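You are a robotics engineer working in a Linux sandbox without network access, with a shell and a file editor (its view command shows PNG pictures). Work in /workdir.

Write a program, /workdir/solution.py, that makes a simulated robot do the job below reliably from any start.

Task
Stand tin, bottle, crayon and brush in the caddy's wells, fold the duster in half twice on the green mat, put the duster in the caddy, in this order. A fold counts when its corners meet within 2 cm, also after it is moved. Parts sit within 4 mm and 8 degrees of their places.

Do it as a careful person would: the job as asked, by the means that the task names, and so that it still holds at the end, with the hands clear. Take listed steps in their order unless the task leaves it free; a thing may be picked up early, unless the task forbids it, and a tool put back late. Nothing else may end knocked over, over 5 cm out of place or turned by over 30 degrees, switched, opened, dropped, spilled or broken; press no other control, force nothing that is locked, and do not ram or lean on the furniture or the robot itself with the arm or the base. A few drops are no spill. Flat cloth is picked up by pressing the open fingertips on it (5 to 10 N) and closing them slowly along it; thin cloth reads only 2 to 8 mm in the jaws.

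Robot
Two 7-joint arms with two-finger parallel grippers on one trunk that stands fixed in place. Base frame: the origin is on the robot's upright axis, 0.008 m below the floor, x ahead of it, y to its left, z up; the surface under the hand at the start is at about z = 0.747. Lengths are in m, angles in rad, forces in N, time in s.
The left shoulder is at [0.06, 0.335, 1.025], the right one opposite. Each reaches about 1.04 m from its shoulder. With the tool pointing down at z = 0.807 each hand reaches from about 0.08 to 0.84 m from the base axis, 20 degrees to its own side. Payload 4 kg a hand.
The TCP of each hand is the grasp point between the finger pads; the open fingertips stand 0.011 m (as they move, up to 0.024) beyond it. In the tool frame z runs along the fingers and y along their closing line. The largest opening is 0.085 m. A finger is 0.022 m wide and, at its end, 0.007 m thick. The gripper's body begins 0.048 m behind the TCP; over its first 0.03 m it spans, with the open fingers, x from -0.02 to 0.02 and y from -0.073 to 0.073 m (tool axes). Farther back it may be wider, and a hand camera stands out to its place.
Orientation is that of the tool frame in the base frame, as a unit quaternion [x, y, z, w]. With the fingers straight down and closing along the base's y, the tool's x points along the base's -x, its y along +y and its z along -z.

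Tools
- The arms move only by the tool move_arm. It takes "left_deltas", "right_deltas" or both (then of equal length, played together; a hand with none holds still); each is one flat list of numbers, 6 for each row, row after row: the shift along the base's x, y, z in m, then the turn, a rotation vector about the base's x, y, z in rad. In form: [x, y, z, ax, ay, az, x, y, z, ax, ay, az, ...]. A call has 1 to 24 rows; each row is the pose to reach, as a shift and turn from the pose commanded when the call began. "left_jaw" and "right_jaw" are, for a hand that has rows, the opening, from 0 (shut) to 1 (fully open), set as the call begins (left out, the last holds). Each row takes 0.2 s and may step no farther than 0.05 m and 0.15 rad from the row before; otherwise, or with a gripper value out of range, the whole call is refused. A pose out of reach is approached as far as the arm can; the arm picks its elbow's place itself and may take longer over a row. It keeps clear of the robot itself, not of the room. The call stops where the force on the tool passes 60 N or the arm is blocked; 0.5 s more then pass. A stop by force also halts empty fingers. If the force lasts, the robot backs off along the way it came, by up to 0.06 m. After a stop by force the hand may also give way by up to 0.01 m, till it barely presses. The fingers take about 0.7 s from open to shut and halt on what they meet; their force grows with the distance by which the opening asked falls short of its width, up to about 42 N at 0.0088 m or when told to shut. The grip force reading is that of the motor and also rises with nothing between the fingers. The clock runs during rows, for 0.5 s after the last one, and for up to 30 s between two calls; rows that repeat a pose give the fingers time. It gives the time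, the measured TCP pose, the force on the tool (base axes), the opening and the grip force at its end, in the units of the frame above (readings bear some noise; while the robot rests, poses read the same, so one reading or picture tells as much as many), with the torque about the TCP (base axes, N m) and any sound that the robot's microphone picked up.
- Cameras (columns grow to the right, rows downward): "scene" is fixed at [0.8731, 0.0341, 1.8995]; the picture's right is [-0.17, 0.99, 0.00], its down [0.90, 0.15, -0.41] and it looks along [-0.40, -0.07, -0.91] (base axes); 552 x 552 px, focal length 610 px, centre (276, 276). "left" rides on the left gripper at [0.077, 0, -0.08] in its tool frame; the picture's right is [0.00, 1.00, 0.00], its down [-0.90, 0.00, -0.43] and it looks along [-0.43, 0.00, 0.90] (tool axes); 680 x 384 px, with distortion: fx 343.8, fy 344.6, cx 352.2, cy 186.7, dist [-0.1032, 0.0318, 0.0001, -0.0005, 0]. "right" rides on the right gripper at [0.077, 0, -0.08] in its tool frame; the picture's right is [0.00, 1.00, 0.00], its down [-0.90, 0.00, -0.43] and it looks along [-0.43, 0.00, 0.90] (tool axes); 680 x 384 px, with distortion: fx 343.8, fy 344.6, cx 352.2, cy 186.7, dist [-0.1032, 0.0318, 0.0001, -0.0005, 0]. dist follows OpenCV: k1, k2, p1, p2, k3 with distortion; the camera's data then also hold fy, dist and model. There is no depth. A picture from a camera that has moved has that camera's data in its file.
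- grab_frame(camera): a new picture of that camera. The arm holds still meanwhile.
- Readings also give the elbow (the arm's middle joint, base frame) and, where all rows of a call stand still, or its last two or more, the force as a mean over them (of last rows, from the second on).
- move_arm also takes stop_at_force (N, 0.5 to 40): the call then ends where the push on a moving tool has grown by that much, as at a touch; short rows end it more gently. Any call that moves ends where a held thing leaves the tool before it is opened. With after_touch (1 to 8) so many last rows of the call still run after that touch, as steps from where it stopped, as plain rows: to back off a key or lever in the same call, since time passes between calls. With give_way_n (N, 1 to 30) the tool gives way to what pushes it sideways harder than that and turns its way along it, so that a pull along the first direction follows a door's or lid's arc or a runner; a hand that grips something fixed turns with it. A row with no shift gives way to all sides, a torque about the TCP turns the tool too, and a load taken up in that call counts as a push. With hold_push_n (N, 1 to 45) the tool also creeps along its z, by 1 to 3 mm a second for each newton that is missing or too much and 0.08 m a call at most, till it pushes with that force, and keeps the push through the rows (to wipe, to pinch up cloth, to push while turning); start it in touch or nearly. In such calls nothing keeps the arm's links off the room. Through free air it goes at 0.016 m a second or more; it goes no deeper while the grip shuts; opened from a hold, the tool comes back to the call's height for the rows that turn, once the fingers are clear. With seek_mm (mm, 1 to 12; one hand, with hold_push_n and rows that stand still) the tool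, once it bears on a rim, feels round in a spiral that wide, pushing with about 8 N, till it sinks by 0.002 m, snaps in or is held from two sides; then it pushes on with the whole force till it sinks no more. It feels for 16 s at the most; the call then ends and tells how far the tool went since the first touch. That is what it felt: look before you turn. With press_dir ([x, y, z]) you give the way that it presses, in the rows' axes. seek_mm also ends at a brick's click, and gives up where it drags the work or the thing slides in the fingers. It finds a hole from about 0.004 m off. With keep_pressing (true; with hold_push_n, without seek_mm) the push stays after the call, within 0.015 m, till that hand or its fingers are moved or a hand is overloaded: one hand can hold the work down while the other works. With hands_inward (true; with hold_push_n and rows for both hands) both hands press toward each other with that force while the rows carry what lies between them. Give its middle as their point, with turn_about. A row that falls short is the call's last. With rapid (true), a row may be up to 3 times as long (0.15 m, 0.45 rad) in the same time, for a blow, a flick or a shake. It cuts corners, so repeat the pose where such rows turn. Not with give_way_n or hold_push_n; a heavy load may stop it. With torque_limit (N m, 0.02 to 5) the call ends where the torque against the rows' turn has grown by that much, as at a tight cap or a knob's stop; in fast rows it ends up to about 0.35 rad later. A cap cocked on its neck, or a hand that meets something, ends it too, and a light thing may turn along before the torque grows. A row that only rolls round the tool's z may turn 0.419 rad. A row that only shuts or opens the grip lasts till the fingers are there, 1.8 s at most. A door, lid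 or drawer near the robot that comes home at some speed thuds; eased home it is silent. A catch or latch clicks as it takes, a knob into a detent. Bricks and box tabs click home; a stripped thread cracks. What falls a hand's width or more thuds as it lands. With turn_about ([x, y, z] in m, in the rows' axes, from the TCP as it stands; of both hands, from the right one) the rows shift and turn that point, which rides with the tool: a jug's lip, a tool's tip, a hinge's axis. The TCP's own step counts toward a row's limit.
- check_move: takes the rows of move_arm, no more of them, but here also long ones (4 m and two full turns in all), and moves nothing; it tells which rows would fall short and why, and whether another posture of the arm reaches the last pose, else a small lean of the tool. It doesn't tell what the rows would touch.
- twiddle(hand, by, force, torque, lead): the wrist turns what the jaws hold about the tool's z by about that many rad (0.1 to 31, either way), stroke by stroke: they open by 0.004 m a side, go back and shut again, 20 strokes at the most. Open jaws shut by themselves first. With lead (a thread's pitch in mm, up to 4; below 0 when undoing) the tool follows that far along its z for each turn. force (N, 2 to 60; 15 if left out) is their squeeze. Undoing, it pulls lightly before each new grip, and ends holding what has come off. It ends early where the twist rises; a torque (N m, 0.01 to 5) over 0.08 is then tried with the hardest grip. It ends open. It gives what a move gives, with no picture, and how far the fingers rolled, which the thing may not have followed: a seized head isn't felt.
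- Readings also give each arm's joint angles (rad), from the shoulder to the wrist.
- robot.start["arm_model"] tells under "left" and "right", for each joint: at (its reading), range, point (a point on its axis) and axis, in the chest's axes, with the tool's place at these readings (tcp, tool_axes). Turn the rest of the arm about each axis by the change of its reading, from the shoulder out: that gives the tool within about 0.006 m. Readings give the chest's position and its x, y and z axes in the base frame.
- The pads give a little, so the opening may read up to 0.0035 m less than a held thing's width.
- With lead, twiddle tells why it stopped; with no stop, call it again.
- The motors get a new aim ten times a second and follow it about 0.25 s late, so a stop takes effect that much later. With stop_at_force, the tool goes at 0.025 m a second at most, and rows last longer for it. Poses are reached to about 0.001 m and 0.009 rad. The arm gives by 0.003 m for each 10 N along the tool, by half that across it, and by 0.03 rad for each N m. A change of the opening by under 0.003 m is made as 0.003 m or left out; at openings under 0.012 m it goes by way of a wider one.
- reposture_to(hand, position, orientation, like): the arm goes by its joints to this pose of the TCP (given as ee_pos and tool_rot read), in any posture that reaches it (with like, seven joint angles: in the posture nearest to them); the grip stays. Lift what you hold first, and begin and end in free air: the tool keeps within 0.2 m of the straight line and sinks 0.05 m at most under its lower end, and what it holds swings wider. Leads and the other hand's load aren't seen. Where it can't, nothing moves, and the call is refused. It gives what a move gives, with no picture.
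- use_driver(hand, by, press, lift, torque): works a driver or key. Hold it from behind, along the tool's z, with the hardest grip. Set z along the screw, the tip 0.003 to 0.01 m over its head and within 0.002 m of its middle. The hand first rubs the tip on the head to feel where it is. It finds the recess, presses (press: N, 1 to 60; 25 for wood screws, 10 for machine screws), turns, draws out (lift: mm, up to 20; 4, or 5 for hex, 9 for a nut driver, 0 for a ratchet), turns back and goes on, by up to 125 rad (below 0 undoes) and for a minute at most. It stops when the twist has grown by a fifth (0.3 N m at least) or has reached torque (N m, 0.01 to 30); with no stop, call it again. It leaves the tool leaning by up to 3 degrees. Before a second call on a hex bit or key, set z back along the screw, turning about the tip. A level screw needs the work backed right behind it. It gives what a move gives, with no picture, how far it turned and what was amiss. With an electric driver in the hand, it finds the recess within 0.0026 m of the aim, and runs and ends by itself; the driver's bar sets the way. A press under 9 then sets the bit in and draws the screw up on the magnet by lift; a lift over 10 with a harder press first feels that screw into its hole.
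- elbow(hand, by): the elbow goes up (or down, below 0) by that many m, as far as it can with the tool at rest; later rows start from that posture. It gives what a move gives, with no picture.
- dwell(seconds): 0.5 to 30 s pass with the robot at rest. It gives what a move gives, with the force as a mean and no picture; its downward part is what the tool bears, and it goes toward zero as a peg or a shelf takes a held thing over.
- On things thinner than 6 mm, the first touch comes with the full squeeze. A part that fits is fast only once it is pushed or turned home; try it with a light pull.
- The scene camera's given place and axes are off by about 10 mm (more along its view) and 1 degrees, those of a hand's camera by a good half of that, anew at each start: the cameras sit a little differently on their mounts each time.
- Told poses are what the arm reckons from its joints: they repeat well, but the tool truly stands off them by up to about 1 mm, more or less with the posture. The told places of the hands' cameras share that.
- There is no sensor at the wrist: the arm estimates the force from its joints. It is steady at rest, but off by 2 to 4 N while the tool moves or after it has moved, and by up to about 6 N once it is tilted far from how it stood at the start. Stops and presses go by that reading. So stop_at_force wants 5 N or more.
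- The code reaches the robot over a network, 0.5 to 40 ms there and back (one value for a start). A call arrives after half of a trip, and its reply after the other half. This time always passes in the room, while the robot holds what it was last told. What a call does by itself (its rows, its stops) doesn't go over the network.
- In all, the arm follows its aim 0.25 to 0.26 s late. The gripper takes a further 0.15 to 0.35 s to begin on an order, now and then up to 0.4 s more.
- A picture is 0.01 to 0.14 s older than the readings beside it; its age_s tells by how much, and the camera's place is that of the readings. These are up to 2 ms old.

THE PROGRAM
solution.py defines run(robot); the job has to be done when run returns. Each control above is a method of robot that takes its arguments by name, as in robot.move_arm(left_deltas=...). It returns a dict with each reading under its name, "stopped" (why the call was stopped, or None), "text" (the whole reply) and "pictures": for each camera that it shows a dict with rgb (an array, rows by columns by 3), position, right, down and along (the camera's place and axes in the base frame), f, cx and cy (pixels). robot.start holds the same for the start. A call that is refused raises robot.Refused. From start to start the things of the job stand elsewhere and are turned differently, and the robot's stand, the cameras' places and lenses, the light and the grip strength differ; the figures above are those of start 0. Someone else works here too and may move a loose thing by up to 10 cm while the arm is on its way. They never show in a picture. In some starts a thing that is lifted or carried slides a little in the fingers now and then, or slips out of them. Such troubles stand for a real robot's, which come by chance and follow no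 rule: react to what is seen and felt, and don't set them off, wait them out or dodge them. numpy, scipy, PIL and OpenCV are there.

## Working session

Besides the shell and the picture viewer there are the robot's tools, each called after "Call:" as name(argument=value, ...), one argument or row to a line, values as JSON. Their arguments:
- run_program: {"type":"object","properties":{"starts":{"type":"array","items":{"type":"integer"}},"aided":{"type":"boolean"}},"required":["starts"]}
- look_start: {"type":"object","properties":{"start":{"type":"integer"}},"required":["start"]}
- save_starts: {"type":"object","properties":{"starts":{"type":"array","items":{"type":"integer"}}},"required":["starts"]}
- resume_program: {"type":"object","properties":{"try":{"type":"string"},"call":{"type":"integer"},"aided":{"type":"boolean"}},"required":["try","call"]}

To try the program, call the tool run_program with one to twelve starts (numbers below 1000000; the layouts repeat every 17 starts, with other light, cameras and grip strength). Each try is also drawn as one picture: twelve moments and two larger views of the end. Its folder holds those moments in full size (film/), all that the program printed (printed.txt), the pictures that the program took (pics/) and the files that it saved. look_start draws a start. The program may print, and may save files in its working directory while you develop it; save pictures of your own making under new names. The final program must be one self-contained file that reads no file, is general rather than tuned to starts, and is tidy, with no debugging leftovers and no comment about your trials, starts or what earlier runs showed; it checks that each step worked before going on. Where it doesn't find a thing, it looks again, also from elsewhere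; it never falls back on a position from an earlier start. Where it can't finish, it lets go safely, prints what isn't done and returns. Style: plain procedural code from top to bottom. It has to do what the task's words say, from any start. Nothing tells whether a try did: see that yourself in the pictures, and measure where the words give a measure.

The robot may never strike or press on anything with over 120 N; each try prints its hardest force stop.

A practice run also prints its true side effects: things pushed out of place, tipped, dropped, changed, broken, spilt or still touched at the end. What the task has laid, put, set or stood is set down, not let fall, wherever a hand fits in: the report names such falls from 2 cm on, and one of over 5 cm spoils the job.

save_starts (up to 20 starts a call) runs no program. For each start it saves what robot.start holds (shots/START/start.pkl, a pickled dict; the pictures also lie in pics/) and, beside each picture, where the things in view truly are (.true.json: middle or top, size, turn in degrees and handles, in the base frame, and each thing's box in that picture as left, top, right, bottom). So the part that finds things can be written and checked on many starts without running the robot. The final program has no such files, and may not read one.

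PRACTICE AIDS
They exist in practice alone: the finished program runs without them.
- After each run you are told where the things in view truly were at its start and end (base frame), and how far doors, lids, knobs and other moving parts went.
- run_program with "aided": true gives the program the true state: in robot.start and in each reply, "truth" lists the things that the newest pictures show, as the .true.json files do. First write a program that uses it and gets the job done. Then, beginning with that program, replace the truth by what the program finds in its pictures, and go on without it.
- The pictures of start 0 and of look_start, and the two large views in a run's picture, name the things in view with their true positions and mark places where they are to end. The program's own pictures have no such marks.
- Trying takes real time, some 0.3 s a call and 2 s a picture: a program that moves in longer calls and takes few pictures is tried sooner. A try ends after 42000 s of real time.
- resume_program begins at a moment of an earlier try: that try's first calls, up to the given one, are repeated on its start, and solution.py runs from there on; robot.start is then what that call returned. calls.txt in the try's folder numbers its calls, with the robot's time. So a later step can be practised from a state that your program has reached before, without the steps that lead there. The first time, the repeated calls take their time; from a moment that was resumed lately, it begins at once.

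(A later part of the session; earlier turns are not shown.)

View /workdir/dev/t.png

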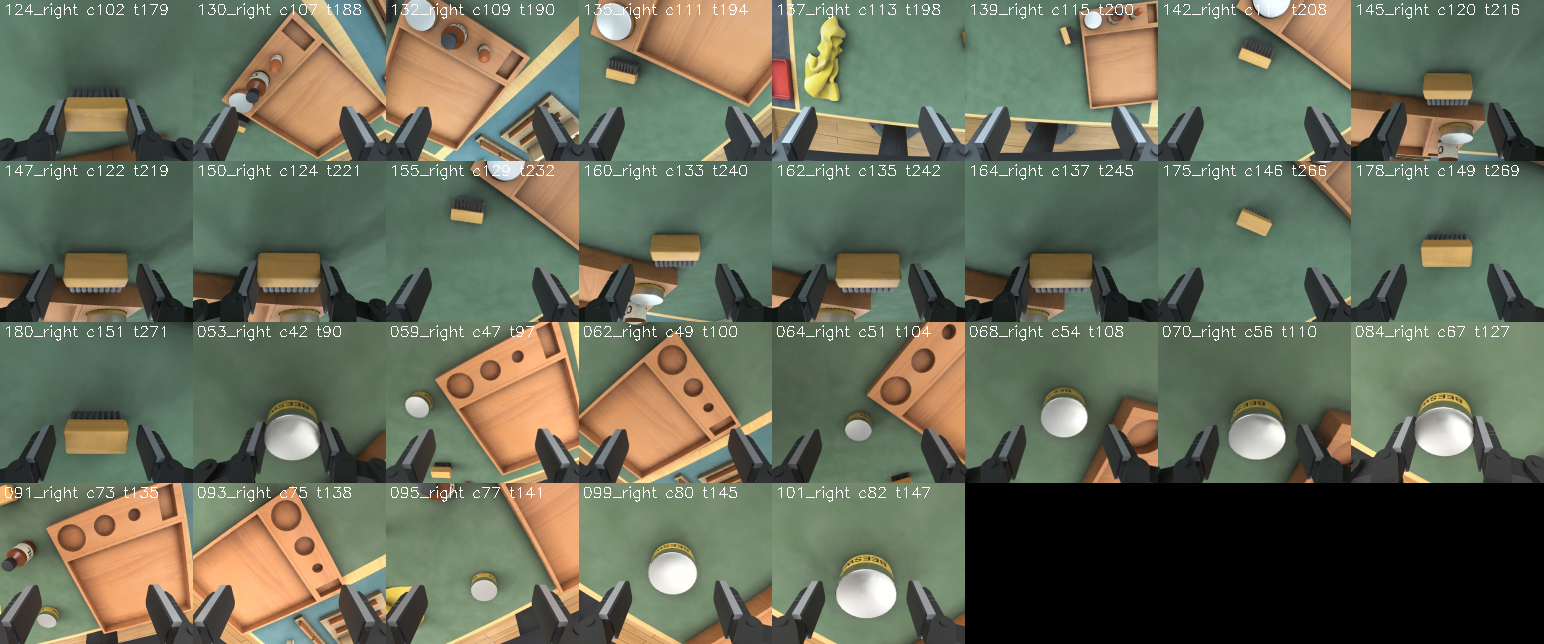

